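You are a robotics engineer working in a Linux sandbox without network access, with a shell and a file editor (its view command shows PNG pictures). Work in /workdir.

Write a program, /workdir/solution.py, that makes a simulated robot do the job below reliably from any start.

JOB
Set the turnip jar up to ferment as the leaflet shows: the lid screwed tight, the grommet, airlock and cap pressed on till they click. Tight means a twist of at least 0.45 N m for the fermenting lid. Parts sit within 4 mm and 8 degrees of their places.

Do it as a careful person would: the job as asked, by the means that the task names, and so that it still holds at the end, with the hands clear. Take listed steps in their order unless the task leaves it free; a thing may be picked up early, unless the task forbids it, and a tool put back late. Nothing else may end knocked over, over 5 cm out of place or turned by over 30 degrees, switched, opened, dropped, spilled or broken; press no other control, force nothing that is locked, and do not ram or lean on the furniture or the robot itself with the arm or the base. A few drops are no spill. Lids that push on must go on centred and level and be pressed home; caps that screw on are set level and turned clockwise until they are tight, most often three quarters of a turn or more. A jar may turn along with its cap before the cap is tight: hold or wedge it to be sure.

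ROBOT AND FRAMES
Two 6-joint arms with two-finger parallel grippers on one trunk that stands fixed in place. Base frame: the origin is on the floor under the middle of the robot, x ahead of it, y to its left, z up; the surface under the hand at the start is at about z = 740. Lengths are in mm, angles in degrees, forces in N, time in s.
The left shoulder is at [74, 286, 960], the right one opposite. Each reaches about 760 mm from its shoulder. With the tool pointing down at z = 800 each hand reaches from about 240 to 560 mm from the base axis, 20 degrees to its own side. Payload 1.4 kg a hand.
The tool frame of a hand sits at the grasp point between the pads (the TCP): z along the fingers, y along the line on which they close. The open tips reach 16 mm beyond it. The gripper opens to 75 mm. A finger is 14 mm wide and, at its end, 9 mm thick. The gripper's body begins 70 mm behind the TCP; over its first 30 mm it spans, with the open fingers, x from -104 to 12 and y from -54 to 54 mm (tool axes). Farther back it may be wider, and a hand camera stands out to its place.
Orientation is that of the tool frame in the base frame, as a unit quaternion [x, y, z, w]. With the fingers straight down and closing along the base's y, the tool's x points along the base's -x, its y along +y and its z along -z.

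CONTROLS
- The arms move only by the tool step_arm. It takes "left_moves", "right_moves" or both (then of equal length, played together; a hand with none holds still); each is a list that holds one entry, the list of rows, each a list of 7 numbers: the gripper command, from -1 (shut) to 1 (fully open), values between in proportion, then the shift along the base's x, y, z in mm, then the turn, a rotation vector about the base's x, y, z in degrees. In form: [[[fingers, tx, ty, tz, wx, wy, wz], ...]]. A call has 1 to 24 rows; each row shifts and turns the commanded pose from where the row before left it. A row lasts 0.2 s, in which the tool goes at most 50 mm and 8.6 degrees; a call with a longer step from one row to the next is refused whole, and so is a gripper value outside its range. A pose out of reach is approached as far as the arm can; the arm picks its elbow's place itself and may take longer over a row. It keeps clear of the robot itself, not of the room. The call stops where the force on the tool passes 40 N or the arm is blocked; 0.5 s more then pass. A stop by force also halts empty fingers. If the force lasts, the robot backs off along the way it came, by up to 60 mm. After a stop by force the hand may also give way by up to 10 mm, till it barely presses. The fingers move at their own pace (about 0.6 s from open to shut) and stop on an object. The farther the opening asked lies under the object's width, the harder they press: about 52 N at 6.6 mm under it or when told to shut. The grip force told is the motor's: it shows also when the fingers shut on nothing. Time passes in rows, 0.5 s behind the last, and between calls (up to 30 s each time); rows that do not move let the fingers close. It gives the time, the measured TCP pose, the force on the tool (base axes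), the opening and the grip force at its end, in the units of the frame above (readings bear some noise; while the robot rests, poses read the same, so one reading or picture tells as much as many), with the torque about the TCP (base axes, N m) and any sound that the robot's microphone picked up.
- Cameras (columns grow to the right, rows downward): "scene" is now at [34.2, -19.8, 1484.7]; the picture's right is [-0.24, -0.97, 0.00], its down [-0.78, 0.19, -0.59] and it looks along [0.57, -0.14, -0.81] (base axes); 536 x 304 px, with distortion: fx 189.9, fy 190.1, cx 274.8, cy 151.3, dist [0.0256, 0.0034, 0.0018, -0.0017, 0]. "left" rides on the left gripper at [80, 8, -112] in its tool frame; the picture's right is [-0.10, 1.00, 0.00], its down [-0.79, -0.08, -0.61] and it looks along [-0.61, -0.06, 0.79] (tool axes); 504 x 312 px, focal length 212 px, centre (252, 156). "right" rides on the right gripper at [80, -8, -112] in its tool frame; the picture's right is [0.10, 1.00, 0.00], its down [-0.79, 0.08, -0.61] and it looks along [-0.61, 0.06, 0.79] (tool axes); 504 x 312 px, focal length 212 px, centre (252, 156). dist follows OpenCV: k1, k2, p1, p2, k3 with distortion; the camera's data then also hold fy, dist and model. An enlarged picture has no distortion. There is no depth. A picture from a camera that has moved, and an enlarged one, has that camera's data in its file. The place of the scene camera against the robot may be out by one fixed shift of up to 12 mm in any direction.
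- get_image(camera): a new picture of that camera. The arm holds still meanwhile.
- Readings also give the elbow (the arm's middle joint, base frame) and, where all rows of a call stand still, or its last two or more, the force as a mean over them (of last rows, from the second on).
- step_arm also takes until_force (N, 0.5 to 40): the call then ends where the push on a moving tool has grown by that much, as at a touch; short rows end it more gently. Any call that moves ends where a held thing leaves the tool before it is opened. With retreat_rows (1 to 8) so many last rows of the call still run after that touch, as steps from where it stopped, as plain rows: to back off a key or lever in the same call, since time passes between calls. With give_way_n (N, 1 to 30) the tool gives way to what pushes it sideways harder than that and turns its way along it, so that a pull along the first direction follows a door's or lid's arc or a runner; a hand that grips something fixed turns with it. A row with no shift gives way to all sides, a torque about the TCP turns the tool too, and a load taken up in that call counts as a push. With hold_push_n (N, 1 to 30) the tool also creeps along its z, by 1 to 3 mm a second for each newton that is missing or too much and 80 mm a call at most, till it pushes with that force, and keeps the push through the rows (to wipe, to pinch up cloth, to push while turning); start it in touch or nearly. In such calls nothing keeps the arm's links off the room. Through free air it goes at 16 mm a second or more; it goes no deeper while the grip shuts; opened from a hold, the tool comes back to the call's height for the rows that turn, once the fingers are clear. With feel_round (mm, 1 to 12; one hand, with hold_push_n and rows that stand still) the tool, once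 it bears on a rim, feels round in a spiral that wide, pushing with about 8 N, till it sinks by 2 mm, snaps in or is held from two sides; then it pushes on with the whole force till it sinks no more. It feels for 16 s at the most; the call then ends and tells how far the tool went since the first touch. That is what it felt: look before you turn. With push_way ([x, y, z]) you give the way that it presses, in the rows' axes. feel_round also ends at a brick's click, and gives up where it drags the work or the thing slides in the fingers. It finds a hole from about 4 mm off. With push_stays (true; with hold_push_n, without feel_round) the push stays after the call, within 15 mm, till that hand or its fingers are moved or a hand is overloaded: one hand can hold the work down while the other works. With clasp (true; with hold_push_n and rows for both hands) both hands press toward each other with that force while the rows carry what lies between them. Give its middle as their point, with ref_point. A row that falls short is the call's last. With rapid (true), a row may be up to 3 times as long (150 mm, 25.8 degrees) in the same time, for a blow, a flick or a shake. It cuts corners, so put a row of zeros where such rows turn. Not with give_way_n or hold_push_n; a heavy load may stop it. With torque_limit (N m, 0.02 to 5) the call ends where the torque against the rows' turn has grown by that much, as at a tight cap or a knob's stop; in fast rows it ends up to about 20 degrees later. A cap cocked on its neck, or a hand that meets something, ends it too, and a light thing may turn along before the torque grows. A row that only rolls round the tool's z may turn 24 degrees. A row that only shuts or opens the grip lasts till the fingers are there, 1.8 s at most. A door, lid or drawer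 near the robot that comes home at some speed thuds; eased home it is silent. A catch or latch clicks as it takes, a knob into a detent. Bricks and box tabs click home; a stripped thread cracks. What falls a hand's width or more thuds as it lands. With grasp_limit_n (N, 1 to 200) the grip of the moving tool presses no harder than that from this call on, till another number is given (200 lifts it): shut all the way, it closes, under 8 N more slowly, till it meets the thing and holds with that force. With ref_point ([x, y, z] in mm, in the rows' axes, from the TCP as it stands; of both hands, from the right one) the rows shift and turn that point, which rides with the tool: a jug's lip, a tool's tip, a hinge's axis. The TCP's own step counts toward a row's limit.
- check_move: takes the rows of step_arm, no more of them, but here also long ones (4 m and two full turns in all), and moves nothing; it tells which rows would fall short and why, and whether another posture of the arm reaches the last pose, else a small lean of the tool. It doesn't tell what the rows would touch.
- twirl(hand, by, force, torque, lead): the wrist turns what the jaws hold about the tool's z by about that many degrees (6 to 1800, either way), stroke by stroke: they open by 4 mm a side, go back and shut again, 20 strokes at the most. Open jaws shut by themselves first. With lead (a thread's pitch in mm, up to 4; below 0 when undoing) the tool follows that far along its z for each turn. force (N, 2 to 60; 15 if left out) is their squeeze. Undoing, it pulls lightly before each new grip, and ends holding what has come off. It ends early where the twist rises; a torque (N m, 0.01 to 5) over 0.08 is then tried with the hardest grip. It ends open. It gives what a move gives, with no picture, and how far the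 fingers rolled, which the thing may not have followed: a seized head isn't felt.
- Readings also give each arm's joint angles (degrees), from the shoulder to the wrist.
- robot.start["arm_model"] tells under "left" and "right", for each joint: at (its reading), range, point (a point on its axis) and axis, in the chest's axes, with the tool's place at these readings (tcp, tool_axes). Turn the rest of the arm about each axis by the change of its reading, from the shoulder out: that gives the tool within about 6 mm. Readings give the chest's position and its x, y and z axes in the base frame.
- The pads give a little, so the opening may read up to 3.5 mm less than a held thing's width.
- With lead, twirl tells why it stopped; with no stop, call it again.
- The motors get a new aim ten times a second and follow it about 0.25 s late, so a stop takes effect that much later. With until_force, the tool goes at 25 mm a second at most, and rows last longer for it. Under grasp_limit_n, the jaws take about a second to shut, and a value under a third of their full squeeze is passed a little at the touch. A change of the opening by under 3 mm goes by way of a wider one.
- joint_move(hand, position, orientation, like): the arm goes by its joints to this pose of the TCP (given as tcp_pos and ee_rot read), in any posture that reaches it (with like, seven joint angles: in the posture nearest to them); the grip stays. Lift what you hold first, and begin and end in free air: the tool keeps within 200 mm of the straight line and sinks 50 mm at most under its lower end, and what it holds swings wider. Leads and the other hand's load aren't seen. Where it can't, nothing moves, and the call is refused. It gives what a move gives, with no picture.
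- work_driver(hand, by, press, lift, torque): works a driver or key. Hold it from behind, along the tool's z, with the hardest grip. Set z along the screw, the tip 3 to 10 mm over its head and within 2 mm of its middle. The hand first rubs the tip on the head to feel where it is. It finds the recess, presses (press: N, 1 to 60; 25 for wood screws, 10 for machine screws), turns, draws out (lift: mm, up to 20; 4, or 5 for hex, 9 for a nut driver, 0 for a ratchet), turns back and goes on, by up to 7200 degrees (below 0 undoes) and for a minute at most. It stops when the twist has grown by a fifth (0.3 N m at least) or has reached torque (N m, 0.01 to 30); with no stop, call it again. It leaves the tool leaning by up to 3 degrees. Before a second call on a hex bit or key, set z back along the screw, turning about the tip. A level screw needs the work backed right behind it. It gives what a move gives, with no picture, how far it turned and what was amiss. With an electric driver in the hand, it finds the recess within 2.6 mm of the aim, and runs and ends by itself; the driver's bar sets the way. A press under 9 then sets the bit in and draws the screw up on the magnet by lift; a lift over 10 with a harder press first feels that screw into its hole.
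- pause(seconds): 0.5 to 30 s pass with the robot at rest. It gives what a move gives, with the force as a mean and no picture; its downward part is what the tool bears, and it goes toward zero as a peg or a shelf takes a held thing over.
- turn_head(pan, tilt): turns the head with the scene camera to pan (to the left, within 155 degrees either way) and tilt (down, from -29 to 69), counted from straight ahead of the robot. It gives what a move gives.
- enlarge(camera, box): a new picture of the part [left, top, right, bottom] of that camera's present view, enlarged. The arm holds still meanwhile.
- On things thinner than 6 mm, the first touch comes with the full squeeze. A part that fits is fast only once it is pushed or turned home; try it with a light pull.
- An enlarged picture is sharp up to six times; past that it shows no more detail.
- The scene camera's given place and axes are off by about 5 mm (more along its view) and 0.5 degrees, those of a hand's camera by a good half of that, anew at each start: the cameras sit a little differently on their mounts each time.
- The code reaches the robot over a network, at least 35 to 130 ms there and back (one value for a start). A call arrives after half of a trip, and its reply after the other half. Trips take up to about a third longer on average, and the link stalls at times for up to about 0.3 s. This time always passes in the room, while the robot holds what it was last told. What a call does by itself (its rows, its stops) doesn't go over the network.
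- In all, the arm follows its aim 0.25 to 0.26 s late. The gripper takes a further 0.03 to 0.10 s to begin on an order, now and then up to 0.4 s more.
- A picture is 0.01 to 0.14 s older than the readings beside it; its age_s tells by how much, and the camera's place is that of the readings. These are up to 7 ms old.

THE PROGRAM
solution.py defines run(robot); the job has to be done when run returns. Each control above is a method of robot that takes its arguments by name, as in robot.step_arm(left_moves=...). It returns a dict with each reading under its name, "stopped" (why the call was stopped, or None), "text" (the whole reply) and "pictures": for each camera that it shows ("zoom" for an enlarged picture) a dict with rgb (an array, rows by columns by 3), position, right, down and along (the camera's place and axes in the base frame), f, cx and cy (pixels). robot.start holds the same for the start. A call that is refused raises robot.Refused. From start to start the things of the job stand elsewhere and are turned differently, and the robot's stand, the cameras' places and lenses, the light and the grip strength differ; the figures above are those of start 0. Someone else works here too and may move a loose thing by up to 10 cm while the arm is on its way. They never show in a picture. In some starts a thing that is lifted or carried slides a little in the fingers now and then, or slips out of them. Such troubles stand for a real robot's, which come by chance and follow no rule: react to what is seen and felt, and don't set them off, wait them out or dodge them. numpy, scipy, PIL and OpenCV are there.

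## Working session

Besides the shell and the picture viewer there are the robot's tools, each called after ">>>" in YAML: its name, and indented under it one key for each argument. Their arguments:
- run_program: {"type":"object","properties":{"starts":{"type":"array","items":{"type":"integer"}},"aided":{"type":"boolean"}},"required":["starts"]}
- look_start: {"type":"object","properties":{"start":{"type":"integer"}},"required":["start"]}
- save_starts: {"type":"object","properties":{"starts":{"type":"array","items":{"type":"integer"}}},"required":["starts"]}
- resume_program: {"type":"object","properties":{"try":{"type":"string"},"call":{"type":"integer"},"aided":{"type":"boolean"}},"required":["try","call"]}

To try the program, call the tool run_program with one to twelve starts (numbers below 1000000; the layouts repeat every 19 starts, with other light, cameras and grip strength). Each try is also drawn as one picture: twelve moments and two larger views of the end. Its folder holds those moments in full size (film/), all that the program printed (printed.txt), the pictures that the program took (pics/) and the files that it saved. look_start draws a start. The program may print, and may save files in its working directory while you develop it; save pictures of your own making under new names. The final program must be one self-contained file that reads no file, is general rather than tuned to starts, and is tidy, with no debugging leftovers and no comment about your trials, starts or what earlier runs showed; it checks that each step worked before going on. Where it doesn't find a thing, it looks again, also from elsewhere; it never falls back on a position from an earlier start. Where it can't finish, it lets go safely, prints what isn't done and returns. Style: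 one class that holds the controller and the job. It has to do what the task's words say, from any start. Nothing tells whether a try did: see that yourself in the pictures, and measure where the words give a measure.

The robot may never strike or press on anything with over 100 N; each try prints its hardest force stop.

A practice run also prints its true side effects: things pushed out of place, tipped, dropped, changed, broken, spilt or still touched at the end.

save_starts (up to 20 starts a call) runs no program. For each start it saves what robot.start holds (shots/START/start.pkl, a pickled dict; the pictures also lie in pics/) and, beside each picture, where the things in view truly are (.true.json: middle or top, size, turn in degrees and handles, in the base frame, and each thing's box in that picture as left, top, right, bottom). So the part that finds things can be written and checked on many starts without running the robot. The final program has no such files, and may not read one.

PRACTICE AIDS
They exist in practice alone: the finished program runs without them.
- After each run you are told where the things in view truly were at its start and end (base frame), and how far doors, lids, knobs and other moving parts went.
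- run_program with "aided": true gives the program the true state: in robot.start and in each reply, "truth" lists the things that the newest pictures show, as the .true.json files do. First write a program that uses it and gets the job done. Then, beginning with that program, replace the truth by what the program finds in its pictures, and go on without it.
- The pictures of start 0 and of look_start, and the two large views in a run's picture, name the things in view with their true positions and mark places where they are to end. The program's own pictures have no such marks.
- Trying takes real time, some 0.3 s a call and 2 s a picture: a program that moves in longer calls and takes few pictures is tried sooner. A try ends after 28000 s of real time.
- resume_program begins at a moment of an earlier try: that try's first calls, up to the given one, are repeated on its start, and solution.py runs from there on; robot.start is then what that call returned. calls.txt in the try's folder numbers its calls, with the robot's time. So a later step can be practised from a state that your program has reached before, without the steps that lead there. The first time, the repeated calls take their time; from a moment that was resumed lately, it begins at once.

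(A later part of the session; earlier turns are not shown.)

```bash
cd /workdir && sed -n 1,400p src/50_job.py
```

```text
# ---------------------------------------------------------------- the controller and the job

class Fermenter:
    """Sets the turnip jar up to ferment. A step that goes wrong raises RuntimeError and is tried again."""

    def __init__(self, robot):
        self.robot, self.now = robot, dict(robot.start)
        self.arms = {hand: Data(aim=self.joints(hand), gap=75.0, friction=FRICTION, load=None, parked=False,
                                way_out=UP) for hand in SIDES}
        self.cameras = {name: Data(error=NO_ERROR, shift=np.zeros(3), colour=None, lens=None,
                                   home=self.joints(name) if name in SIDES else None) for name in (*SIDES, 'scene')}
        self.sightings, self.things, self.fitted, self.boards, self.missed = [], [], [], [], []
        self.jar = self.handle = self.leaflet = self.edge = self.rack = self.placed = None
        self.calibrated, self.centred, self.handle_seen, self.tight = [], False, False, False
        self.to_run_down, self.snaps, self.clicks, self.tried = THREAD, 0, 0, []

    # ------------------------------------------------------------ readings and motion

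    def call(self, control, **arguments):
        reply = getattr(self.robot, control)(**arguments)
        self.now.update(reply)
        heard = str(reply.get('heard') or '')
        self.snaps += heard.count('snap') + heard.count('click')
        self.clicks += heard.count('snap') + heard.count('click') - heard.count('pop')
        return reply

    def reading(self, hand):
        return np.array(self.now[hand + '_tcp_pos']), Rotation.from_quat(self.now[hand + '_ee_rot']).as_matrix()

    def joints(self, hand):
        """The joint angles, reckoned from the tool's reading, which is finer than their own."""
        read = np.array(self.now[hand + '_joint angles'])[[0, 1, 3, 4, 5, 6]]
        reckoned = inverse(hand, *self.reading(hand))
        return reckoned if abs(reckoned - read).max() < 1 else read

    def tool(self, hand):
        """Where the tool truly is."""
        return forward(hand, self.joints(hand), self.cameras[hand].error)

    def gap(self, hand):
        return self.now[hand + '_finger_gap']

    def solve(self, hand, at, axes):
        joints = inverse(hand, at, axes, self.cameras[hand].error)
        if not ((joints > JOINT_LOW + 1) & (joints < JOINT_HIGH - 1)).all():
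            raise RuntimeError(f'the {hand} arm does not reach there')
        return joints

    def steps(self, hand, path):
        """The tool's shift and turn from each of these postures to the next."""
        places = forward(hand, np.vstack([self.arms[hand].aim, path]))
        turns = turn_of(places.axes[1:] @ np.swapaxes(places.axes[:-1], 1, 2))
        return np.hstack([np.diff(places.at, axis=0), turns])

    def barred(self, hand, path):
        """Tells whether the robot would hold an arm back from these postures, to keep it off the other one."""
        rows = [[1.0, *step] for step in self.steps(hand, path).tolist()]
        return 'other arm' in self.call('check_move', **{hand + '_moves': [rows]})['text']

    def play(self, hand, path, gaps=None, bearing=False):
        """Tell an arm these joint angles, one to a row. It may be stopped only if it is meant to bear on something."""
        arm, rows = self.arms[hand], []
        for step, gap in zip(self.steps(hand, path), [arm.gap] * len(path) if gaps is None else gaps):
            count = int(max(norm(step[:3]) / 49, norm(step[3:]) / 8.4)) + 1
            rows += [[float(gap) / 37.5 - 1, *(step / count).tolist()]] * count
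            arm.gap = gap
        for first in range(0, len(rows), 24):
            stopped = self.call('step_arm', **{hand + '_moves': [rows[first:first + 24]]})['stopped']
            if stopped:
                arm.aim = self.joints(hand)
                arm.load = None if 'left the tool' in stopped else arm.load
                if bearing and 'blocked' in stopped:
                    return
                raise RuntimeError(f'the {hand} arm stopped: {stopped}')
        arm.aim = np.array(path[-1])

    def sweep(self, hand, corners, pace=1.0):
        """Move through these postures in free air, softly, each joint told ahead by as much as it sticks."""
        corners = np.vstack([self.arms[hand].aim, corners])
        steps = np.diff(corners, axis=0)
        ways = np.linalg.norm(np.diff(forward(hand, corners).at, axis=0), axis=1)
        rows = np.maximum.reduce([ways / 28, abs(steps).max(1) / 5, abs(steps[:, 1:4].sum(1)) / 5]) / pace + 1e-3
        marks = np.append(0, np.cumsum(rows))
        count = int(np.ceil(marks[-1])) + 2
        speeds = np.minimum(np.minimum(np.arange(count), np.arange(count)[::-1]) + 1, 3)
        times = np.cumsum(speeds) / speeds.sum() * marks[-1]
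        path = np.array([np.interp(times, marks, joint) for joint in corners.T]).T
        ahead = np.clip(np.diff(path, axis=0, prepend=corners[:1]) / 0.04, -1, 1) * self.friction(hand, path)
        self.play(hand, np.vstack([path + ahead, path[-1] + ahead[-1], path[-1]]))
        self.arms[hand].aim = self.joints(hand)

    def friction(self, hand, joints):
        """Half the band (degrees) in which each joint sticks; it is wider the farther the arm reaches."""
        reach = np.linalg.norm(forward(hand, joints).at[..., :2] - [60, 300 * SIDES[hand]], axis=-1, keepdims=True)
        return self.arms[hand].friction * (1 + np.array([0, 0.0016, 0.0006, 0.0006, 0, 0]) * (reach - 480))

    def tremble(self, hand, path, fading=8, strength=1.3):
        """A path with a tremor on it that keeps the joints from sticking, and that fades out at its end."""
        path = np.vstack([path, np.repeat(path[-1:], fading + 1, axis=0)])
        sizes = np.concatenate([np.full(len(path) - fading - 1, strength), np.linspace(strength, 0.7, fading), [0]])
        wave = np.where((np.arange(len(path)) + 1) // 2 % 2, -1.0, 1.0) * sizes
        return path + np.outer(wave, SHAKE * self.friction(hand, path[-1]))

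    def line(self, hand, at, axes, step):
        """Postures along the straight line from the tool's aim to a pose."""
        here = forward(hand, self.arms[hand].aim, self.cameras[hand].error)
        turned = turn_of(axes @ here.axes.T)
        count = int(max(norm(at - here.at), 3 * norm(turned)) / step) + 1
        shares = np.arange(1, count + 1) / count
        return self.solve(hand, here.at + np.outer(shares, at - here.at),
                          np.array([turn(share * turned) @ here.axes for share in shares]))

    def ease(self, hand, at, axes, step=3.5, within=np.inf, free=True):
        """Bring the tool to a pose exactly. In free air the aim is then tied to where the arm came to rest."""
        for _ in range(3):
            self.play(hand, self.tremble(hand, self.line(hand, at, axes, step)))
            if free and self.now[hand + '_force'][2] > 6:
                raise RuntimeError(f'the {hand} hand has met something')
            if free:
                self.arms[hand].aim = self.joints(hand)
            if norm((self.tool(hand).at - at) * [1, 1, 0.5]) < within:
                break

    def height_over(self, hand, at):
        return float(self.tool(hand).at[2] - at[2])

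    def shoulder_turn(self, hand, down):
        """The turn of the shoulder alone that lowers the tool by so much."""
        return np.degrees(down / norm(self.tool(hand).at[:2] - [60, 300 * SIDES[hand]])) * SHOULDER

    def slide(self, hand, down, onward=False):
        """Lower or lift the tool by the shoulder. With no tremor, the other joints stick and keep it in line."""
        here = self.joints(hand)
        start = self.arms[hand].aim if onward else here + np.sign(down) * self.friction(hand, here) * SHOULDER
        self.play(hand, np.linspace(start, start + self.shoulder_turn(hand, down), 9))

    def creep(self, hand, at, within=0.45):
        """Bring the pads down to a place, finely: three joints are told on, step by step, till each slips there."""
        arm, error = self.arms[hand], self.cameras[hand].error
        for near in np.linspace(within, within + 1, 40):
            here, landed = self.joints(hand), self.now[hand + '_force'][2] > 5
            places = forward(hand, here + 0.01 * np.vstack([np.zeros(6), CREEPING]), error)
            pads = places.at + places.axes @ PAD
            levers, miss = (pads[1:] - pads[0]) / 0.01, at - pads[0]
            if norm(miss[:2]) < near + landed and (miss[2] > -1.5 or landed):
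                return
            lack = np.linalg.solve(levers.T, miss + 2 * max(norm(miss[:2]) - near, 0) * UP)
            lack[1] = 0 if landed else max(lack[1], 0)
            lack = lack * (abs(lack) * np.linalg.norm(levers, axis=1) > 0.3) @ CREEPING
            step = np.sign(lack) * np.maximum(0.6 * abs(lack), 0.15 * self.friction(hand, here))
            self.play(hand, np.linspace(arm.aim, arm.aim + step, 4)[1:])
        raise RuntimeError(f'the {hand} arm does not come to rest in line')

    def let_down(self, hand, at, axes, clear):
        """Bring the tool to a pose, slowly and with no tremor. It is lined up this high over it, clear of all."""
        posture, error = self.solve(hand, at, axes), self.cameras[hand].error
        over, near = (forward(hand, posture - self.shoulder_turn(hand, up), error) for up in (clear + 10, clear))
        self.ease(hand, over.at, over.axes, 2.0, within=3.0)
        self.creep(hand, near.at + near.axes @ PAD)
        self.slide(hand, clear, onward=True)

    def relax(self, hand):
        """Stop pushing, without pulling: aim the arm at where it is."""
        self.play(hand, np.linspace(self.arms[hand].aim, self.joints(hand), 4)[1:], bearing=True)

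    def shift(self, hand, by, pace=1.0):
        """Move the tool straight, by as much of this shift as the arm can."""
        here = forward(hand, self.arms[hand].aim, self.cameras[hand].error)
        path = inverse(hand, here.at + np.outer(np.arange(1, 9) / 8, by), here.axes, self.cameras[hand].error)
        reached = ((path > JOINT_LOW + 1) & (path < JOINT_HIGH - 1)).all(1) & (path[:, 2] > STRETCHED)
        if reached[0]:
            self.sweep(hand, path[np.cumprod(reached) > 0], pace)

    def withdraw(self, hand):
        arm = self.arms[hand]
        way, arm.way_out = arm.way_out, UP
        self.shift(hand, 50 * way, 0.35)

    def open(self, hand, gap):
        arm = self.arms[hand]
        if abs(arm.gap - min(gap, 75)) > 0.5:
            self.play(hand, [arm.aim] * 3, [min(gap, 75)] * 3)
        arm.load = None

    def shut(self, hand, width):
        """Close the fingers gently on something of this width, then with their whole force."""
        arm = self.arms[hand]
        gaps = [*np.arange(arm.gap - 6, max(width - 4, 1), -6), 0, 0, 0]
        self.play(hand, [arm.aim] * len(gaps), gaps)
        if not width - 5 < self.gap(hand) < width + 3:
            raise RuntimeError(f"the fingers shut to {self.gap(hand)} mm, not on {width:.0f}")

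    # ------------------------------------------------------------ keeping clear

    def ground(self, points):
        """Height of the table, a board or the gasket's rack under these points."""
        height = np.full(np.shape(points)[:-1], TABLE)
        for board in self.boards:
            height[(abs((points - board.at) @ board.axes)[..., :2] < [130, 120]).all(-1)] = TABLE + BOARD
        if self.rack is not None:
            height[np.linalg.norm((points - self.rack)[..., :2], axis=-1) < 47] = TABLE + 2 * BOARD
        return height

    def furniture(self):
        """All that stands still: the robot's stand, the table, the boards and the leaflet."""
        found = [block((0, 0, 565), (178, 700, 300)), block((500, -760, 900), (700, 130, 600))]
        found.append(block(((self.edge or 200) + 500, 0, TABLE - 50), (500, 900, 50)))
        found += [block(board.at, (130, 120, BOARD), board.axes) for board in self.boards]
        if self.boards:
            grey = self.boards[1]
            found += [block(grey.at + grey.axes @ [*spot, BOARD], size) for spot, *size in PEGS]
        if self.rack is not None:
            found.append(block([*self.rack[:2], TABLE + BOARD], (47, BOARD)))
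        if self.leaflet is not None:
            sheet = self.leaflet.axes @ about(1, LEAFLET_LEAN)
            found.append(block(self.leaflet.at + sheet @ [25, 0, 150], (30, 215, 160), sheet))
        return found

    def obstacles(self, hand, *but):
        """What an arm must keep clear of, but for these things."""
        found = self.furniture() + [block((100, -440 * SIDES[hand], 1200), (240, 195, 340))]
        if not self.arms[OTHER[hand]].parked:
            found += arm_blocks(self.tool(OTHER[hand]))
        for thing in self.things + self.fitted[3:] + [self.jar]:
            if thing is not None and all(thing is not other for other in but):
                found += blocks_of(thing.name, thing)
        if self.handle is not None and all(other != 'handle' for other in but if isinstance(other, str)):
            found.append(handle_block(self.jar, self.handle))
        return found

    def room(self, hand, postures):
        """For each posture, the least room around the arm and what it holds."""
        arm = self.arms[hand]
        balls = hand_balls(max(arm.gap, self.gap(hand)))
        if arm.load:
            rings = ring_points(arm.load.name, arm.load)[::2]
            balls = np.vstack([balls, np.column_stack([rings, np.ones(len(rings))])])
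        return clearances(forward(hand, postures, self.cameras[hand].error), balls, self.obstacles(hand)).min(1)

    def travel(self, hand, goal):
        """Go to a posture by the shortest way that keeps well clear of everything."""
        error, start, loaded = self.cameras[hand].error, self.arms[hand].aim, self.arms[hand].load is not None
        ends = forward(hand, np.array([start, goal]), error)
        if abs(goal - start).max() < 0.5:
            return

        def detours(k):
            inward = -unit((ends.at[k] - [60, 300 * SIDES[hand], 0]) * [1, 1, 0])
            ways = [up * UP + back * inward for up in (40, 90, 150, 220) for back in (0, 60, 130)]
            postures = inverse(hand, ends.at[k] + ways, ends.axes[k], error)
            return [[]] + [[posture] for posture in postures[np.isfinite(strain(postures))]]

        def shortfall(route):
            postures = np.vstack([np.linspace(a, b, int(abs(b - a).max() / 1.5) + 2) for a, b in zip(route, route[1:])])
            room, at = self.room(hand, postures), forward(hand, postures, error).at
            near_ends = [room[k] - 1 + 0.2 * np.linalg.norm(at - at[k], axis=1) for k in (0, -1)]
            return (np.minimum(np.minimum(*near_ends), 24) - room).max()

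        def length(route):
            beyond_table = np.maximum(self.edge + 60 - forward(hand, route).at[1:-1, 0], 0).sum() if loaded else 0
            return np.linalg.norm(np.diff(route, axis=0) * [1, 1, 0.7, 0.5, 0.4, 0.3], axis=1).sum() + beyond_table

        high = [[], *([inverse(hand, [60, 300 * SIDES[hand], 1080] + 330 * level(heading), tool(heading, 35))]
                      for heading in SIDES[hand] * np.array([-45, -15, 15]))]
        routes = [np.array([start, *a, *b, *c, goal]) for a, b, c in itertools.product(detours(0), high, detours(1))]
        routes.sort(key=length)
        tried = []
        for route in routes[:30] + routes[30::4]:
            tried.append((shortfall(route), route))
            if tried[-1][0] <= 0:
                break
        lack, route = min(tried, key=lambda pair: pair[0])
        if lack > 10:
            raise RuntimeError(f'no clear way for the {hand} arm')
        self.arms[hand].parked = False
        self.sweep(hand, route[1:], 0.8 if loaded else 1.1)

    def park(self, hand):
        side = SIDES[hand]
        if not self.arms[hand].parked:
            self.travel(hand, inverse(hand, np.array([290, 375 * side, 1100]), tool(12 * side, 35)))
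            self.arms[hand].parked = True
        if not self.arms[hand].load:
            self.open(hand, 75)

    # ------------------------------------------------------------ looking

    def base_of(self, name):
        camera = self.cameras[name]
        return camera_base(name, camera, self.joints(name) if name in SIDES else None, camera.error)

    def snap(self, name, points=None):
        """A picture, enlarged around these points if any, with its camera given in the frame that it rides on."""
        camera = self.cameras[name]
        if points is None:
            picture = dict(self.call('get_image', camera=name)['pictures'][name])
        else:
            base, size = self.base_of(name), camera.lens.size
            pixels = project(camera.lens, (points - base.at) @ base.axes).clip(0, size)
            half = size * np.clip((np.ptp(pixels, axis=0) / size).max(), 1 / 6, 1) / 2
            middle = np.clip((pixels.min(0) + pixels.max(0)) / 2, half, size - half)
            box = [float(x) for x in (*(middle - half), *(middle + half))]
            picture = dict(self.call('enlarge', camera=name, box=box)['pictures']['zoom'])
        if camera.home is None:
            camera.home = np.array(picture['position'], float)
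        at, axes = self.reading(name) if name in SIDES else (camera.home, np.eye(3))
        picture['position'] = (picture['position'] - at) @ axes + camera.shift
        for key in ('right', 'down', 'along'):
            picture[key] = picture[key] @ axes
        if points is None:
            camera.colour = table_colour_in(picture['rgb']) if camera.colour is None else camera.colour
            camera.lens = lens_of(picture)
        return picture

    def look(self, name, points=None):
        """A view of the room, with the fingers masked."""
        view, base = make_view(self.snap(name, points), self.cameras[name].colour), self.base_of(name)
        if name in SIDES:
            hide_hand(view, self.gap(name))
        view.eye, view.axes = base.at + base.axes @ view.eye, view.axes @ base.axes.T
        return view

    def shows(self, name, points):
        """The share of these points that lie in a camera's field, clear of its fingers."""
        lens, base = self.cameras[name].lens, self.base_of(name)
        lens = Data(**vars(lens), hidden=np.zeros(lens.size[::-1], np.float32))
        hide_hand(lens, self.gap(name))
        return in_sight(lens, project(lens, (points - base.at) @ base.axes)).mean()

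    def others(self, but=None):
        """Names and poses of what may hide a thing."""
        found = [(thing.name, thing) for thing in self.things + self.fitted if thing is not but]
        if self.jar is not None and but is not self.jar:
            found.append(stacked(['jar', 'turnips'], self.jar)[1])
        for hand, arm in self.arms.items():
            if arm.load and arm.load is not but:
                found.append((arm.load.name, self.load_pose(hand)))
        return found

    def new_thing(self, name, seen):
        """A thing at rest, with the height that its middle should have and the doubt about that."""
        tilt, height = min(rest_poses(name), key=lambda rest: abs(rest[0] - angle(seen.axis, UP)))
        rim = ring_points(name, seen, 5.0)
        under = self.ground(rim[rim[:, 2] < rim[:, 2].min() + 0.3 * height + 2])
        flat = np.ptp(under) < 1 and abs(tilt - angle(seen.axis, UP)) < 9
        thing = Data(name=name, at=seen.at, axis=seen.axis, height=under.mean() + height, doubt=0.7 if flat else 5.0,
                     upright=flat and tilt == 0, sure=name != 'bell')
        if name == 'jar':
            thing.height, thing.doubt, thing.upright = TABLE + height, 0.7, True
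        elif on_jar(seen):
            thing.height, thing.doubt, thing.upright = seen.at[2], 20.0, False
        return thing

    def note(self, name, view, seen, thing):
        """Keep a sighting, to tell the camera's error from."""
        base, far = self.base_of(name), norm(seen.at - view.eye)
        across = 0.5 + 0.0015 * far if name in SIDES else 1.5
        along = far * (0.006 + 0.2 / SHAPES[thing.name].radius * far / 200 if name in SIDES else 0.2)
        lean = np.hypot(np.sqrt(np.trace(seen.spread[3:, 3:])), np.radians(0.6))
        self.sightings.append(Data(
            camera=name, joints=self.joints(name) if name in SIDES else np.zeros(6), thing=thing,
            at=(seen.at - base.at) @ base.axes, axis=seen.axis @ base.axes,
            weights=frame(seen.at - view.eye).T / np.array([[across], [across], [along]]),
            upright=(name in SIDES and thing.upright) / lean))

    def overview(self, areas):
        """The table from above, with the arms out of the way, from pictures of these areas (x, y and half sizes)."""
        for hand in SIDES:
            self.park(hand)
        base, pictures = self.base_of('scene'), []
        for x, y, deep, wide in areas:
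            corners = np.array([(x + a, y + b, TABLE) for a in (-deep, deep) for b in (-wide, wide)])
            picture = self.snap('scene', corners)
            picture['position'] = base.at + picture['position']
            pictures.append(dict(picture, **{key: base.axes @ picture[key] for key in ('right', 'down', 'along')}))
        return top_view(pictures, self.cameras['scene'].colour)

    def survey(self):
        """Look over the table with the scene camera, and bring the map of it up to date."""
        top = self.overview([(x, y, 150, 200) for x in (560, 310) for y in (0, 370, -370)]
                            + [(790, y, 130, 330) for y in (290, -290)])
        self.leaflet, self.edge = find_leaflet(top), table_edge(top)
        self.boards = [find_board(top, white) for white in (True, False)]
        self.rack = self.boards[0].at + self.boards[0].axes @ [55, -55, 0]
        self.survey_jar(top, allowed_ground(top, self.leaflet, self.edge))
        allowed = self.open_ground(top)
        for name in PARTS:
            self.survey_parts(name, top, allowed)

    def glance(self):
        """Survey the table anew if anything on it has been moved."""
        top = self.overview([(480, y, 230, 290) for y in (270, -270)])
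        if not all(self.in_place(thing, top) for thing in self.things + [self.jar]):
            self.survey()

    def in_place(self, thing, top):
        """Tells whether the view from above shows a thing where it was, or could not show it there for the jar."""
        if thing is self.jar:
```

```bash
cd /workdir && sed -n 400,740p src/50_job.py
```

```text
        if thing is self.jar:
            seen = fit(['jar', 'turnips'], thing, top, self.others(thing), 6.0, 1.0, (6.0, 6.0, 4.0))
            return seen.score > 0.4 and norm((seen.at - thing.at)[:2]) < 12
        seen = fit(thing.name, thing, top, self.others(thing), 5.0, 5.0, 5.0)
        sight = thing.at + np.linspace(0, 0.4, 20)[:, None] * (top.eye - thing.at)
        stack = [each for part in [self.jar, *self.fitted[4:]] for each in blocks_of(part.name, part)]
        hidden = distance_to(stack, sight).min() < 3
        return hidden or seen.evidence > 0.07 and norm(seen.at - thing.at) < 9

    def open_ground(self, view):
        """Mask of where a picture may show loose parts."""
        allowed = allowed_ground(view, self.leaflet, self.edge)
        for name, at in stacked(['jar', 'turnips'], self.jar)[1:] + [(part.name, part) for part in self.fitted]:
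            fill(view, allowed, ring_points(name, at, 2.0), 0.0)
        return allowed

    def survey_jar(self, top, allowed):
        """Find the jar, where it was or else by the colour of the turnips. A handle that is not seen is behind it."""
        if self.jar is None or not self.in_place(self.jar, top):
            found = [find_jar(top, pose(spot + (SEATS['jar'] - SEATS['turnips']) * UP), 30.0, height=12.0)
                     for spot in patches('turnips', top, allowed)[:4]]
            seen = max(found, key=lambda each: each.evidence, default=None)
            if seen is None or seen.score < 0.45:
                raise RuntimeError('the jar is not to be seen')
            seen.at = on_plane(top, project(top, seen.at), TABLE + SEATS['jar'])
            self.jar = self.jar or seen
            self.move_jar((seen.at - self.jar.at) * [1, 1, 0])
            self.note('scene', top, seen, self.jar)
        (heading, plain), behind = find_handle(top, self.jar), heading_of(self.jar.at - top.eye)
        self.handle_seen = plain > 0.015
        self.handle = heading if self.handle_seen else behind + np.clip(wrap((self.handle or 0) - behind), -25, 25)

    def move_jar(self, by):
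        for part in self.fitted:
            part.at = part.at + by
        self.jar = self.new_thing('jar', pose(self.jar.at + by))

    def survey_parts(self, name, top, allowed):
        """Find the loose parts of one kind. One that is not seen is taken to be hidden where it was."""
        known = [thing for thing in self.things if thing.name == name]
        wanted = ORDER[len(self.fitted):].count(name)
        still = [thing for thing in known if self.in_place(thing, top)]
        if len(still) < wanted:
            for seen in find_part(name, top, allowed, self.ground, [stacked(['jar', 'turnips'], self.jar)[1]]):
                refuted = sum(norm(seen.at - at) < 12 for at in self.missed) > 1
                if len(still) < wanted and not refuted and all(norm(seen.at - thing.at) > 20 for thing in still):
                    still.append(self.new_thing(name, seen))
                    self.note('scene', top, seen, still[-1])
        still += [thing for thing in known if all(norm(thing.at - other.at) > 20 for other in still)]
        self.things = [thing for thing in self.things if thing.name != name] + still[:wanted]

    def missing(self):
        """The kinds of which fewer loose parts are known than are still to be fitted."""
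        known = [thing.name for thing in self.things]
        return [name for name in PARTS if known.count(name) < ORDER[len(self.fitted):].count(name)]

    def vantage(self, point, dislike, distances=(150.0, 200.0, 260.0), hands=tuple(SIDES)):
        """Take a hand to where its camera sees a point, along a line of sight that is little disliked."""
        grid = np.meshgrid(np.arange(-110, 111, 10.0), np.arange(-10, 51, 10.0), distances, (0.1, 0.45))
        heading, tilt, far, up = (each.ravel() for each in grid)
        axes, options = tool(heading, tilt), []
        for hand in hands:
            lens = self.cameras[hand].lens
            sight = (axes @ unit(lens.axes[2] - up[:, None] * lens.axes[1])[..., None])[..., 0]
            eye = point - far[:, None] * sight
            postures = inverse(hand, eye - axes @ lens.eye, axes, self.cameras[hand].error)
            cost = strain(postures) + dislike(sight) + far / 100 + self.arms[hand].parked
            if norm((point - self.jar.at)[:2]) > 55:
                line = point + np.linspace(0, 1, 12)[:, None, None] * (eye - point)
                cost += 8 * ramp(distance_to(blocks_of('jar', self.jar), line).min(0), 15, -5)
            reached = np.isfinite(cost)
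            if reached.any():
                cost = cost[reached] + 20 * ramp(self.room(hand, postures[reached]), 35, 10)
                options.append((cost.min(), hand, postures[reached][cost.argmin()]))
        cost, hand, posture = min(options, key=lambda option: option[0], default=(np.inf, None, None))
        if cost > 20:
            raise RuntimeError('no hand can look there')
        if OTHER[hand] in hands:
            self.park(OTHER[hand])
        self.travel(hand, posture)
        return hand

    def seek(self, names):
        """Look for missing parts of these kinds with the hand cameras: behind the jar first, then everywhere."""
        behind = self.jar.at + 105 * unit((self.jar.at - self.cameras['scene'].home) * [1, 1, 0])
        spots = [(*behind[:2], side, 90) for side in (-1, 1)]
        spots += [(x, y, 0, 130) for y in (-110, 110, -320, 320, -500, 500) for x in (self.edge + 110, 590)]
        for x, y, side, reach in spots:
            wanted, spot = [name for name in self.missing() if name in names], np.array([x, y, TABLE + 15])
            if not wanted:
                return
            try:
                hand = self.vantage(spot, lambda sight: 6 * (1 + sight[:, 2]) + 2 * side * sight[:, 1], (230.0, 290.0))
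            except RuntimeError:
                continue
            view = self.look(hand, np.array([spot + reach * level(heading) for heading in range(0, 360, 45)]))
            allowed = self.open_ground(view)
            for name in wanted:
                for seen in find_part(name, view, allowed, self.ground, self.others()):
                    apart = all(norm(seen.at - thing.at) > 20 for thing in self.things)
                    if name in self.missing() and seen.score > 0.6 and apart:
                        self.things.append(self.new_thing(name, seen))

    def calibrate(self, hand):
        """Learn the arm's friction, where its camera sits, and how far it is from its readings."""
        side, camera, arm = SIDES[hand], self.cameras[hand], self.arms[hand]
        bands = []
        for k, (at, heading, tilt) in enumerate((((400, 320, 980), 0, 15), ((450, 170, 1010), -35, 40))):
            posture = inverse(hand, np.array(at) * [1, side, 1], tool(side * heading, tilt))
            self.travel(hand, posture)
            if k == 0:
                self.find_mount(hand)
            rests = []
            for way in (1, -1):
                self.play(hand, posture + np.outer([1.5, 3, 3.5, 2.7, 1.8, 0.9, 0], way * SHAKE))
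                rests.append(self.joints(hand))
            bands.append((rests[0] - rests[1]) * SHAKE / 2 / self.friction(hand, posture))
            self.sight_things(hand, 45.0 if k == 0 else 15.0)
        arm.friction = FRICTION * np.clip((sum(bands) + 1) / 3, 0.7, 1.4)
        self.calibrated.append(hand)

    def find_mount(self, hand):
        camera, views, gaps = self.cameras[hand], [], []
        self.snap(hand)
        for gap in (0, 75):
            self.open(hand, gap)
            here = self.tool(hand)
            corners = np.array([(0, y, z) for y in (-55, 55) for z in (25, -40)])
            views.append(make_view(self.snap(hand, here.at + corners @ here.axes.T), camera.colour))
            gaps.append(self.gap(hand))
        shift, agreeing = camera_shift(views, gaps)
        if agreeing > 50:
            camera.shift = camera.shift + shift
        self.snap(hand)

    def sight_things(self, hand, reach):
        """Look at the things that are in view, the plainest first, and adjust the cameras by each."""
        plain = ['gasket', 'follower', 'cap', 'weight', 'jar', 'lid', 'cup', 'grommet', 'bell']
        for thing in sorted(self.things + [self.jar], key=lambda thing: plain.index(thing.name)):
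            if norm(thing.at - self.tool(hand).at) > 450 or self.shows(hand, ring_points(thing.name, thing)) < 0.85:
                continue
            view = self.look(hand, around(thing.name, thing, reach + 8))
            if thing is self.jar:
                seen = find_jar(view, thing, reach, 0.15 * reach, 30.0)
            else:
                guess = search(thing.name, thing, view, reach + 5)[0]
                seen = fit(thing.name, guess, view, self.others(thing), 0.1 * reach + 4, 12.0, 30.0)
            if seen.score > 0.62 and seen.seen > 0.6:
                self.note(hand, view, seen, thing)
                adjust(self.cameras, self.sightings)
                reach = max(0.6 * reach, 12.0)

    def inspect(self, hand, thing, anew=True):
        """A close look at a loose part. Returns it as it truly lies."""
        name, others = thing.name, self.others(thing)
        view = self.look(hand, around(name, thing, 18.0 if anew else 6.0))
        guesses = [search(name, thing, view, 20.0)[0] if anew else thing]
        if anew:
            guesses += resting_guesses(name, view.eye, guesses[0].at, float(self.ground(thing.at)))
        seen = best_fit(name, guesses, view, others, 5.0 if anew else 3.0, 6.0, 0.09)
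        seen = fit(name, seen, view, others, 1.5, 10.0, 10.0)
        if seen.score < 0.55 or seen.seen < 0.3:
            self.forget(thing)
            self.missed.append(thing.at)
            raise RuntimeError(f'the {name} is not where it was seen')
        sure = thing.sure and abs(seen.axis @ thing.axis) > 0.8 and norm(seen.at - thing.at) < 15
        if name == 'bell':
            closed_end = thing.axis if sure else closed_end_of(seen, view)
            if closed_end is not None:
                seen.axis, sure = seen.axis * np.sign(seen.axis @ closed_end), True
        if norm(seen.at - thing.at) > 8 or angle(seen.axis, thing.axis) > 25:
            self.forget(thing)
            thing = self.new_thing(name, seen)
            self.things.append(thing)
        if anew:
            self.note(hand, view, seen, thing)
            adjust(self.cameras, self.sightings)
            base, last = self.base_of(hand), self.sightings[-1]
            seen = pose(base.at + base.axes @ last.at, base.axes @ last.axis)
        thing.at, thing.axis, thing.sure = seen.at, seen.axis, sure or name != 'bell'
        if thing.doubt < 1 and abs(thing.at[2] - thing.height) < 4:
            sight = thing.at - view.eye
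            thing.at = thing.at + 0.6 * sight * (thing.height - thing.at[2]) / min(sight[2], -60)
        if thing.upright and angle(thing.axis, UP) < 4:
            thing.axis = UP
        return thing

    def forget(self, thing):
        self.things = [other for other in self.things if other is not thing]

    def load_pose(self, hand):
        here, load = self.tool(hand), self.arms[hand].load
        return pose(here.at + here.axes @ load.at, here.axes @ load.axis)

    def check_load(self, hand):
        """See how the part now sits in the fingers."""
        load, here, guess = self.arms[hand].load, self.tool(hand), self.load_pose(hand)
        if self.gap(hand) < load.hold.width - 6:
            raise RuntimeError(f'the {load.name} has slipped out')
        view, others = self.look(hand, around(load.name, guess, 8.0)), self.others(load)
        play = here.axes @ np.diag(np.square([4.0, 0.7, 4.0])) @ here.axes.T
        seen = fit(load.name, guess, view, others, 3.0, 8.0, play)
        if seen.score < 0.7:
            pad = here.at + here.axes @ PAD
            for pivot in (turn(degrees * here.axes[:, 1]) for degrees in (0, -15, 15, -35, 35)):
                start = pose(pad + pivot @ (guess.at - pad), pivot @ guess.axis)
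                slipped = (search(load.name, start, view, 10.0)[0].at - start.at) @ here.axes
                start.at += here.axes @ (slipped * [1, 0, 1])
                other = fit(load.name, start, view, others, 4.0, 10.0, play)
                seen = other if other.evidence > seen.evidence + 0.06 else seen
        if seen.score < 0.55:
            raise RuntimeError(f'the {load.name} is not to be seen in the fingers')
        load.at, load.axis = (seen.at - here.at) @ here.axes, seen.axis @ here.axes

    # ------------------------------------------------------------ planning grips

    def grips(self, name, at, but=None, fitting=False):
        """Cost of each way to hold a part at a pose (by hand, hold and tilt), and the best heading for it."""
        part, ways = PARTS[name], holds(name)
        costs = np.full((2, len(ways), len(TILTS), len(HEADINGS)), np.inf)
        tilts, headings = np.meshgrid(TILTS, HEADINGS, indexing='ij')
        for (h, hand), (k, hold) in itertools.product(enumerate(SIDES), enumerate(ways)):
            error = self.cameras[hand].error
            place, axes = grip_on(at, hold, headings, tilts)
            usable = (axes[..., 2, 2] < (0.05 if fitting else -0.25)) & (abs(axes[..., 2, 1]) < 0.4)
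            usable &= (abs(tilts) == 90) | (hold.roll == 0)
            place, axes = place[usable], axes[usable]
            if not len(place):
                continue
            rise = rise_over(name, at, hold) + 8
            if fitting:
                rise = max(part.meet + 14 - part.stop, rise * (part.tips > 0) + 8)
            postures = inverse(hand, place, axes, error)
            cost = (strain(postures) + strain(inverse(hand, place + rise * UP, axes, error))) / 2
            cost += 8 * axes[:, 2, 1] ** 2 + 3 * (fitting and hold.level != ways[0].level) + (hold.roll != 0)
            for tried in self.tried:
                if tried.hand == hand and norm(tried.at - at.at) < 15:
                    cost += 3 * ramp(degrees_apart(axes, tried.axes), 40, 10)
            reached = np.isfinite(cost)
            if reached.any():
                cost[reached] += self.crowding(hand, postures[reached], min(hold.width + 16, 75), but, on_jar(at))
            costs[h, k][usable] = cost
        if fitting:
            costs += ((((TILTS - 30) / 25) ** 2).clip(0, 4) + 8 * ((TILTS > part.tilt) | (TILTS < -10)))[:, None]
        return Data(cost=costs.min(-1), heading=HEADINGS[costs.argmin(-1)], all=costs)

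    def crowding(self, hand, postures, gap, but, at_jar):
        """The cost of how little room the hand has in these grips. Its tips may just touch the ground."""
        place, balls = forward(hand, postures, self.cameras[hand].error), hand_balls(gap)
        room = clearances(place, balls, self.obstacles(hand, but))
        if at_jar:
            return lack_of(room[:, 16:].min(1))
        tips = place.at[:, None] + balls[:4, :3] @ np.swapaxes(place.axes, 1, 2)
        nearby = self.ground(tips[:, :, None] + [15 * level(heading) for heading in range(0, 360, 60)])
        at_edge = (nearby > tips[..., 2:] - 1).any(1).mean(1)
        room[:, :4] = 2 * room[:, :4] + 13
        room[:, 16:] -= 7
        room[:, 35:38] += 4
        return lack_of(room.min(1)) + 8 * at_edge

    def free_spots(self, name, but):
        """Some flat, open places at which a part can be put down."""
        radius = max(SHAPES[name].radius, SHAPES[name].height / 2)
        depths = np.arange(self.edge + radius + 22, 600, 12.0)
        grid = np.array([(x, y, 0) for x in depths for y in range(-420, 421, 12)])
        heights = self.ground(grid[:, None] + [(radius + 16) * level(heading) for heading in range(0, 360, 30)])
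        grid[:, 2] = heights.max(1)
        raised = [each for each in self.obstacles('left', but) if len(each.half) == 2 or each.half[0] < 100]
        room = distance_to(raised, grid + 10 * UP) - radius
        good = (np.ptp(heights, axis=1) < 1) & (room > 18)
        grid, room = grid[good], room[good]
        wishes = [(self.edge + 50, 0), (self.edge + 50, 170), (self.edge + 50, -170), (420, 290), (420, -290), (460, 0)]
        cramped = 3 * np.maximum(60 - room, 0)
        best = {int(np.argmin(np.linalg.norm(grid[:, :2] - wish, axis=1) + cramped)) for wish in wishes}
        return [grid[k] for k in sorted(best)]

    def stopovers(self, name, but):
        """Ways to put a part down so as to grip it anew: the pose to let go in, and the costs of both grips."""
        found, lean = [], PARTS[name].lean
        for spot, (tilt, height) in itertools.product(self.free_spots(name, but), rest_poses(name)):
            lying = 0 < tilt < 180
            for heading in range(0, 360, 45) if lying else [0]:
                rest = pose(spot + height * UP, about(2, heading) @ about(1, tilt) @ UP)
                again = self.grips(name, rest, but)
                risk = 6.0 if (name, tilt == 0) in (('cup', True), ('cap', False)) else 1.0 * (tilt > 0)
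                found.append(Data(at=rest, put=again, again=again, risk=risk))
                if lying:
                    leans = [(heading, tilt + 18)] * (name == 'grommet' and tilt == 90)
                else:
                    leans = [(way, lean) for way in range(0, 360, 90) if tilt == 0 and lean]
                for way, leaning in leans:
                    loose = pose(spot, about(2, way) @ about(1, leaning) @ UP)
                    loose.at[2] += spot[2] - ring_points(name, loose)[:, 2].min()
                    found.append(Data(at=loose, put=self.grips(name, loose, but), again=again, risk=risk + 2))
        return found

    def choose(self, name, costs, but=None, regrip=False):
        """Of the grips that have these costs, the best for taking a part to the jar, by way of stopovers if need be."""
        seat = self.seat(name)
        seat.at = seat.at + PARTS[name].stop * UP
        there = self.grips(name, seat, but, fitting=True)
        onward, stopovers = [there.cost], []
        if regrip or (costs + there.cost).min() > 6.5:
            stopovers = self.stopovers(name, but)
            for _ in range(3):
                least = np.min(onward, axis=0)
                onward = [there.cost] + [7 + stop.risk + stop.put.cost + (stop.again.cost + least).min()
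                                         for stop in stopovers]
        total = costs + np.array(onward)
        total[0] += 50 * regrip
        if not np.isfinite(total.min()):
            raise RuntimeError(f'no way to bring the {name} to the jar')
        goal, *grip = np.unravel_index(total.argmin(), total.shape)
        grip, stop = tuple(grip), stopovers[goal - 1] if goal else Data(at=seat, put=there)
        hold, tilt = holds(name)[grip[1]], TILTS[grip[2]]
        return Data(grip=grip, hand=list(SIDES)[grip[0]], hold=hold, tilt=tilt, stopover=stop.at if goal else None,
                    cost=total.min(), axes_there=grip_on(stop.at, hold, stop.put.heading[grip], tilt)[1])

    def plan(self, thing, near=None):
        """How to grip a loose part; a hand that is near it already is preferred as it stands."""
        costs = self.grips(thing.name, thing, thing).all
        for k, hold in enumerate(holds(thing.name) if near else ()):
            apart = degrees_apart(grip_on(thing, hold, *np.meshgrid(HEADINGS, TILTS))[1], self.tool(near).axes)
            costs[list(SIDES).index(near), k] += np.minimum(apart / 40, 1.0) ** 2 - 1.5
        plan = self.choose(thing.name, costs.min(-1), thing)
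        plan.axes = grip_on(thing, plan.hold, HEADINGS[costs[plan.grip].argmin()], plan.tilt)[1]
        return plan

    def plan_onward(self, hand):
        """Where to take the part that a hand holds. It is gripped anew if it sits badly or has failed to go on."""
        load, ways = self.arms[hand].load, holds(self.arms[hand].load.name)
        misses = [norm((tool_at(load, hold, np.eye(3)))) + 99 * (hold.roll != load.hold.roll) for hold in ways]
        k = int(np.argmin(misses))
        axis = (tool(0, TILTS) @ about(2, ways[k].roll))[:, 2]
        off = np.degrees(np.arccos(np.clip(axis @ load.axis, -1, 1)))
        costs = np.full((2, len(ways), len(TILTS)), np.inf)
        costs[list(SIDES).index(hand), k] = np.where(off < off.min() + 6, off / 3, np.inf)
        off_centre = norm(np.cross(PAD - load.at, load.axis)) > 5.5 and load.name == 'weight'
        return self.choose(load.name, costs, regrip=off_centre or load.tries > 1)
```

```bash
cd /workdir && cat src/95_dev.py rv.py
```

```text
# ================================================================ DEV HARNESS (not in final)
import pickle, time, traceback, zlib, base64, builtins
np.set_printoptions(precision=1, suppress=True, linewidth=200)
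LOG, VIEWS, TROUBLES = [], [], []
DEV = Data(bot=None, n=0, t0=time.process_time(), last=None, out=None, fits=[])
def short(t): return t['name'].split()[0] if 'board' in t['name'] else t['name'].split()[-1]
def true_of(name, at):
    c = [t for t in (DEV.bot.now.get('truth') or []) if short(t) == name]
    if not c: return None
    t = min(c, key=lambda t: norm(at - t['centre']))
    return Data(at=np.array(t['centre']) + (21.5 * level(t['yaw']) if name == 'jar' else 0), tilt=t['tilt'], yaw=t['yaw'])
def say(*a): builtins.print(f"[{DEV.n}]", *a, file=DEV.out, flush=True)
def print(*a):
    say('>>', *a); TROUBLES.append(f"{DEV.n}:" + ' '.join(map(str, a)).replace('Trouble: ', '').replace('the ', '')[:60])
def versus(name, at):
    t = true_of(name, at.at)
    return f'{at.at} T{angle(at.axis, UP):.1f}' + (f' err{at.at - t.at} T{t.tilt} y{t.yaw:.0f}' if t else '')
def wrap_method(name, after, before=None):
    old = getattr(Fermenter, name)
    def new(self, *a, **k):
        if before: before(self, *a, **k)
        try:
            r = old(self, *a, **k)
        except Exception as e:
            if not getattr(e, 'told', 0):
                e.told = 1; say('RAISE', name, repr(e)[:150], sc())
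                if not isinstance(e, RuntimeError): say(traceback.format_exc()[-700:])
            raise
        after(self, r, *a, **k); return r
    setattr(Fermenter, name, new)
def a_call(self, r, control, **k):
    DEV.n += 1
    slim = dict(r, pictures={c: {a: b for a, b in p.items() if a != 'rgb'} for c, p in r.get('pictures', {}).items()})
    LOG.append((control, k, slim))
    if r.get('stopped'): say('STOPPED', r['stopped'][:150])
    if r.get('heard'): say('HEARD', r['heard'], r.get('left_force' if 'left_moves' in k else 'right_force'))
wrap_method('call', a_call)
def a_look(self, v, name, *a, **k):
    v.n = DEV.n; DEV.fits = []
    VIEWS.append(dict(n=DEV.n, camera=name, eye=v.eye, axes=v.axes, colour=self.cameras[name].colour, hidden=zlib.compress(np.uint8(v.hidden).tobytes()), fits=[]))
wrap_method('look', a_look)
_fit = fit
def fit(names, start, view, others=(), *a, **k):
    r = _fit(names, start, view, others, *a, **k); DEV.last = (names, r, view, others); DEV.fits.append(r)
    if VIEWS and getattr(view, 'n', -1) == VIEWS[-1]['n']:
        VIEWS[-1]['fits'].append((names, pose(start.at, start.axis), [(n, pose(o.at, o.axis)) for n, o in others], a, r))
    return r
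_hollow = hollowness
def hollowness(bell, view, end):
    r = _hollow(bell, view, end); say('hollow %.2f' % r, 'end', end, 'at %.0f' % angle(view.eye - bell.at, end)); return r
def sc(f=None): f = f or (DEV.last and DEV.last[1]); return 'sc%.2f/%.2f' % (f.score, f.seen) if f else ''
def yaws(self): return [(short(x), x['centre'][2], x['yaw']) for x in self.now.get('truth') or [] if short(x) in ('lid', 'jar')]
def checkpoint(self, *a):
    state = {k: v for k, v in vars(self).items() if k not in ('robot', 'now')}
    pickle.dump(state, open(f'state_{DEV.n:03d}.pkl', 'wb'))
    say('--- step', len(self.fitted), (ORDER + ['end'])[len(self.fitted)], '%.0fs' % self.now['time_s'], 'cpu%.0f' % (time.process_time() - DEV.t0))
def listing(s): return ' '.join(t.name[:3] + ('' if t.axis[2] > .9 else '_T%.0f' % angle(t.axis, UP)) for t in s.things)
wrap_method('step', lambda *a: None, checkpoint)
wrap_method('survey', lambda s, r: say('survey', listing(s), 'jar', s.jar.at, round(s.handle), s.handle_seen))
wrap_method('seek', lambda s, r, n: say('seek', listing(s)))
wrap_method('calibrate', lambda s, r, h: say('calib', h, s.cameras[h].error[:9], s.cameras[h].shift, s.arms[h].friction * 10, len(s.sightings)))
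wrap_method('inspect', lambda s, r, h, t, **k: say('inspect', t.name, sc(), versus(t.name, r)))
def a_load(s, r, h):
    l = s.arms[h].load
    say('load', sc(max(DEV.fits, key=lambda f: f.evidence)), 'n%d gap' % len(DEV.fits), s.gap(h), l.at, 'phi%.0f' % heading_of(-l.axis[[2, 0]]), versus(l.name, s.load_pose(h)))
wrap_method('check_load', a_load)
wrap_method('refit', lambda s, r, v, t, *a, **k: say('refit', t.name, sc(), versus(t.name, DEV.last[1]), (t.at - s.jar.at)[:2] if t.name == 'follower' else ''))
wrap_method('sight_jar', lambda s, r, h: say('sight', DEV.last[0], sc(), versus(DEV.last[0], DEV.last[1])))
def hd(axes): return heading_of(-axes[:, 0] + axes[:, 2])
def plan_text(r): return f'{r.hand} L{r.hold.level:.0f} a{r.hold.aside:.0f} r{r.hold.roll:.0f} tilt{r.tilt:.0f} cost{r.cost:.1f} to hd{hd(r.axes_there):.0f} ' + (f'STOPOVER {r.stopover.at} {r.stopover.axis}' if r.stopover else '')
wrap_method('pick', lambda *a: None, lambda s, t, r: say('pick', t.name, 'hd%.0f' % hd(r.axes), plan_text(r)))
wrap_method('plan_onward', lambda s, r, h: say('onward', plan_text(r)))
wrap_method('vantage', lambda s, r, *a: say('vantage', r, s.tool(r).at))
wrap_method('enter', lambda s, r, h, at, axes, meet: say('enter', r, s.tool(h).at - at, meet))
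def a_lean(s, r, h, at, axes, before, force, radius=0.0, rows=4):
    if rows > 1: say('  lean', force, radius or '', s.tool(h).at - at, s.now[h + '_force'], versus(s.arms[h].load.name, s.load_pose(h)))
wrap_method('lean', a_lean)
def stackz(s): return [(short(x)[:3], x['centre'][2], x['tilt']) for x in s.now.get('truth') or [] if short(x) in ('grommet', 'cup', 'cap') and x['centre'][2] > 880]
wrap_method('press_home', lambda s, r, h, name, axes, high: say('press_home', name, 'high%.1f' % high, 'clicks', s.clicks, stackz(s)))
wrap_method('grasp', lambda s, r, h, t, hold, axes, **k: say('grasp', t.name, 'gap', s.gap(h), (s.tool(h).at - tool_at(t, hold, axes)), s.now[h + '_force']))
wrap_method('sight_placed', lambda s, r, h: say('confirm', s.placed.name, sc(r[0]), 'off', r[0].at - r[1].at, versus(s.placed.name, r[0])))
wrap_method('stroke', lambda s, r, h, way, *a: say('stroke', h, 'first%.0f span%.0f tilt%.0f' % (way.first, way.span, way.tilt), 'turned%.0f' % r[0], r[1], yaws(s)))
wrap_method('plan_hold', lambda s, r: say('hold', {k: (v if k == 'hand' else round(float(v), 1)) for k, v in vars(r).items() if k != 'place'}))
wrap_method('hold_handle', lambda s, r, h: say('handle gap', s.gap(h.hand), yaws(s)))
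def a_slide(s, r, h, down, onward=False):
    l, name = s.arms[h].load, ORDER[len(s.fitted)]; t, c = true_of(name, s.tool(h).at), true_of('cup' if name in ('cap', 'bell') else 'lid', s.tool(h).at)
    T = s.tool(h); here = s.load_pose(h).at if l else T.at + T.axes @ PAD - (SHAPES[name].height / 2 + TIP) * UP
    say('  slide %.1f' % down, name if l else 'tips', here - s.seat(name).at, s.now[h + '_force'], 'true', t.at - c.at if t and c else '')
wrap_method('slide', a_slide)
wrap_method('sight_cap', lambda s, r, h: say('sight_cap', sc(r), 'low%.0f' % heading_of(r.axis), versus('cap', r), 'rel', true_of('cap', r.at).at - true_of('cup', r.at).at if true_of('cup', r.at) else ''))
wrap_method('nudge', lambda s, r, c: say('nudge', r[0], 'hd%.0f' % hd(r[1]), stackz(s)))
def b_across(s, h): DEV.was = s.arms[h].load.at.copy()
def a_across(s, r, h):
    t, c = true_of('cap', s.tool(h).at), true_of('cup', s.tool(h).at); T = s.tool(h)
    say('across', [sc(f) for f in DEV.fits], 'miss', T.axes @ (s.arms[h].load.at - DEV.was), 'rel', s.load_pose(h).at - s.seat('cap').at, 'true', t.at - c.at if t and c else '')
wrap_method('sight_across', a_across, b_across)
def b_creep(s, h, at, *a): DEV.track = []; DEV.goal = (h, at)
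def c_track(s, *a, **k):
    if getattr(DEV, 'goal', None): T = s.tool(DEV.goal[0]); DEV.track.append(T.at + T.axes @ PAD - DEV.goal[1])
def a_creep(s, r, h, at, *a):
    c_track(s); DEV.goal = None; t = np.array(DEV.track); say('  creep', len(t) - 1, 'from', t[0], 'to', t[-1], 'lowest %.1f' % t[:, 2].min())
wrap_method('creep', a_creep, b_creep); wrap_method('play', lambda *a, **k: None, c_track)
wrap_method('barred', lambda s, r, *a: r and say('barred'))
wrap_method('attempt', lambda *a: None)
RESUME = None
def run(robot):
    DEV.out = open('dev.txt', 'w')
    DEV.bot = b = Fermenter(robot)
    if RESUME:
        DEV.n = RESUME[0]
        vars(b).update(pickle.loads(zlib.decompress(base64.b64decode(RESUME[1]))))
        for h in SIDES:
            vars(b).setdefault('placed', None)
            b.play(h, b.tremble(h, b.arms[h].aim[None])); off = b.joints(h) - b.arms[h].aim
            if abs(off).max() > 1: say('RESYNC', h, off)
            b.arms[h].aim = b.joints(h)
    try:
        globals().get('experiment', Fermenter.work)(b)
    except Exception:
        builtins.print(traceback.format_exc()[-900:])
    finally:
        say('END cpu%.0f' % (time.process_time() - DEV.t0))
        builtins.print(' | '.join(TROUBLES)[-400:])
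        pickle.dump(dict(log=LOG, views=VIEWS, first=RESUME[0] if RESUME else 0), open('log.pkl', 'wb'))
"""Offline access to the views of a run: L=load('011'); v=view(L,n); show(L,[n,..],'tmp/a.png')"""
import glob, pickle, zlib, json, sys
import numpy as np, cv2
for f in sorted(glob.glob('/workdir/src/[1-4]*.py')): exec(open(f).read())
np.set_printoptions(precision=1, suppress=True, linewidth=200)
def load(run):
    d = glob.glob(f'/workdir/runs/{run}*')[0]
    L = pickle.load(open(d + '/log.pkl', 'rb')); L['dir'] = d
    return L
def j_age(L, f): return dict(L['files'])[f].get('age_s', 0)
def picture(L, n):
    c, k, r = L['log'][n - 1 - L['first']]
    name = 'zoom' if c == 'enlarge' else k['camera']
    p = dict(r['pictures'][name])
    if 'files' not in L: L['files'] = [(f[:-5], json.load(open(f))) for f in sorted(glob.glob(L['dir'] + '/pics/*.json'))]
    same = [f for f, j in L['files'] if f.endswith(name) and abs(j['cx'] - p['cx']) < 0.11 and abs(j['cy'] - p['cy']) < 0.11 and abs(j['f'] - p['f']) < 0.11 and norm(np.array(j['position']) - p['position']) < 0.2]
    f = min(same, key=lambda f: abs(j_age(L, f) - p.get('age_s', 0)) * 1000 + abs(int(f.split('/')[-1][:3]) - n) * 0.01)
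    p['rgb'] = cv2.imread(f + '.png')[..., ::-1].copy()
    return p
def entry(L, n): return [v for v in L['views'] if v['n'] == n][0]
def view(L, n):
    e = entry(L, n); p = picture(L, n)
    v = make_view(p, e['colour']); v.eye, v.axes, v.raw = e['eye'], e['axes'], p['rgb']
    v.hidden = np.frombuffer(zlib.decompress(e['hidden']), np.uint8).reshape(v.hidden.shape).astype(np.float32)
    v.fits = e['fits']
    return v
def draw(v, items, others=(), gain=1.3):
    im = np.clip(v.raw[..., ::-1] * gain, 0, 255).astype(np.uint8).copy()
    for (names, at), col in zip(items, [(0, 255, 0), (0, 255, 255), (255, 0, 255), (255, 255, 0)] * 3):
        names = [names] if isinstance(names, str) else names
        mem = stacked(names, at)
        for n, m in mem:
            for x, y in edges_in_view(n, m, v, [*others, *(o for o in mem if o[1] is not m)]).pixels: cv2.circle(im, (int(round(x)), int(round(y))), 1, col, -1)
    return im
def sheet(ims, out='/workdir/tmp/a.png', cols=3, scale=1.0):
    h, w = max(i.shape[0] for i in ims), max(i.shape[1] for i in ims)
    ims = [np.pad(i, ((0, h - i.shape[0]), (0, w - i.shape[1]), (0, 0))) for i in ims]
    ims += [np.zeros_like(ims[0])] * (-len(ims) % cols)
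    im = np.vstack([np.hstack(ims[k:k + cols]) for k in range(0, len(ims), cols)])
    cv2.imwrite(out, cv2.resize(im, None, fx=scale, fy=scale, interpolation=cv2.INTER_AREA))
def show(L, ns, cols=3, scale=None):
    ims = []
    for n in ns:
        try:
            v = view(L, n)
            last = {}
            for names, start, others, a, r in v.fits: last[str(names)] = (names, r, others)
            im = draw(v, [(a, b) for a, b, _ in last.values()], list(last.values())[-1][2] if last else ())
            txt = ' '.join('%s %.2f' % (a, b.score) for a, b, _ in last.values())
        except IndexError:
            im, txt = picture(L, n)['rgb'][..., ::-1].copy(), ''
        cv2.putText(im, f'{n} {txt}', (4, 16), 0, 0.55, (255, 255, 255), 2); ims.append(im)
    sheet(ims, cols=min(cols, len(ims)), scale=scale or min(1, 1400 / (ims[0].shape[1] * min(cols, len(ims)))))
if __name__ == '__main__':
    show(load(sys.argv[1]), [int(a) for a in sys.argv[2:]])
```

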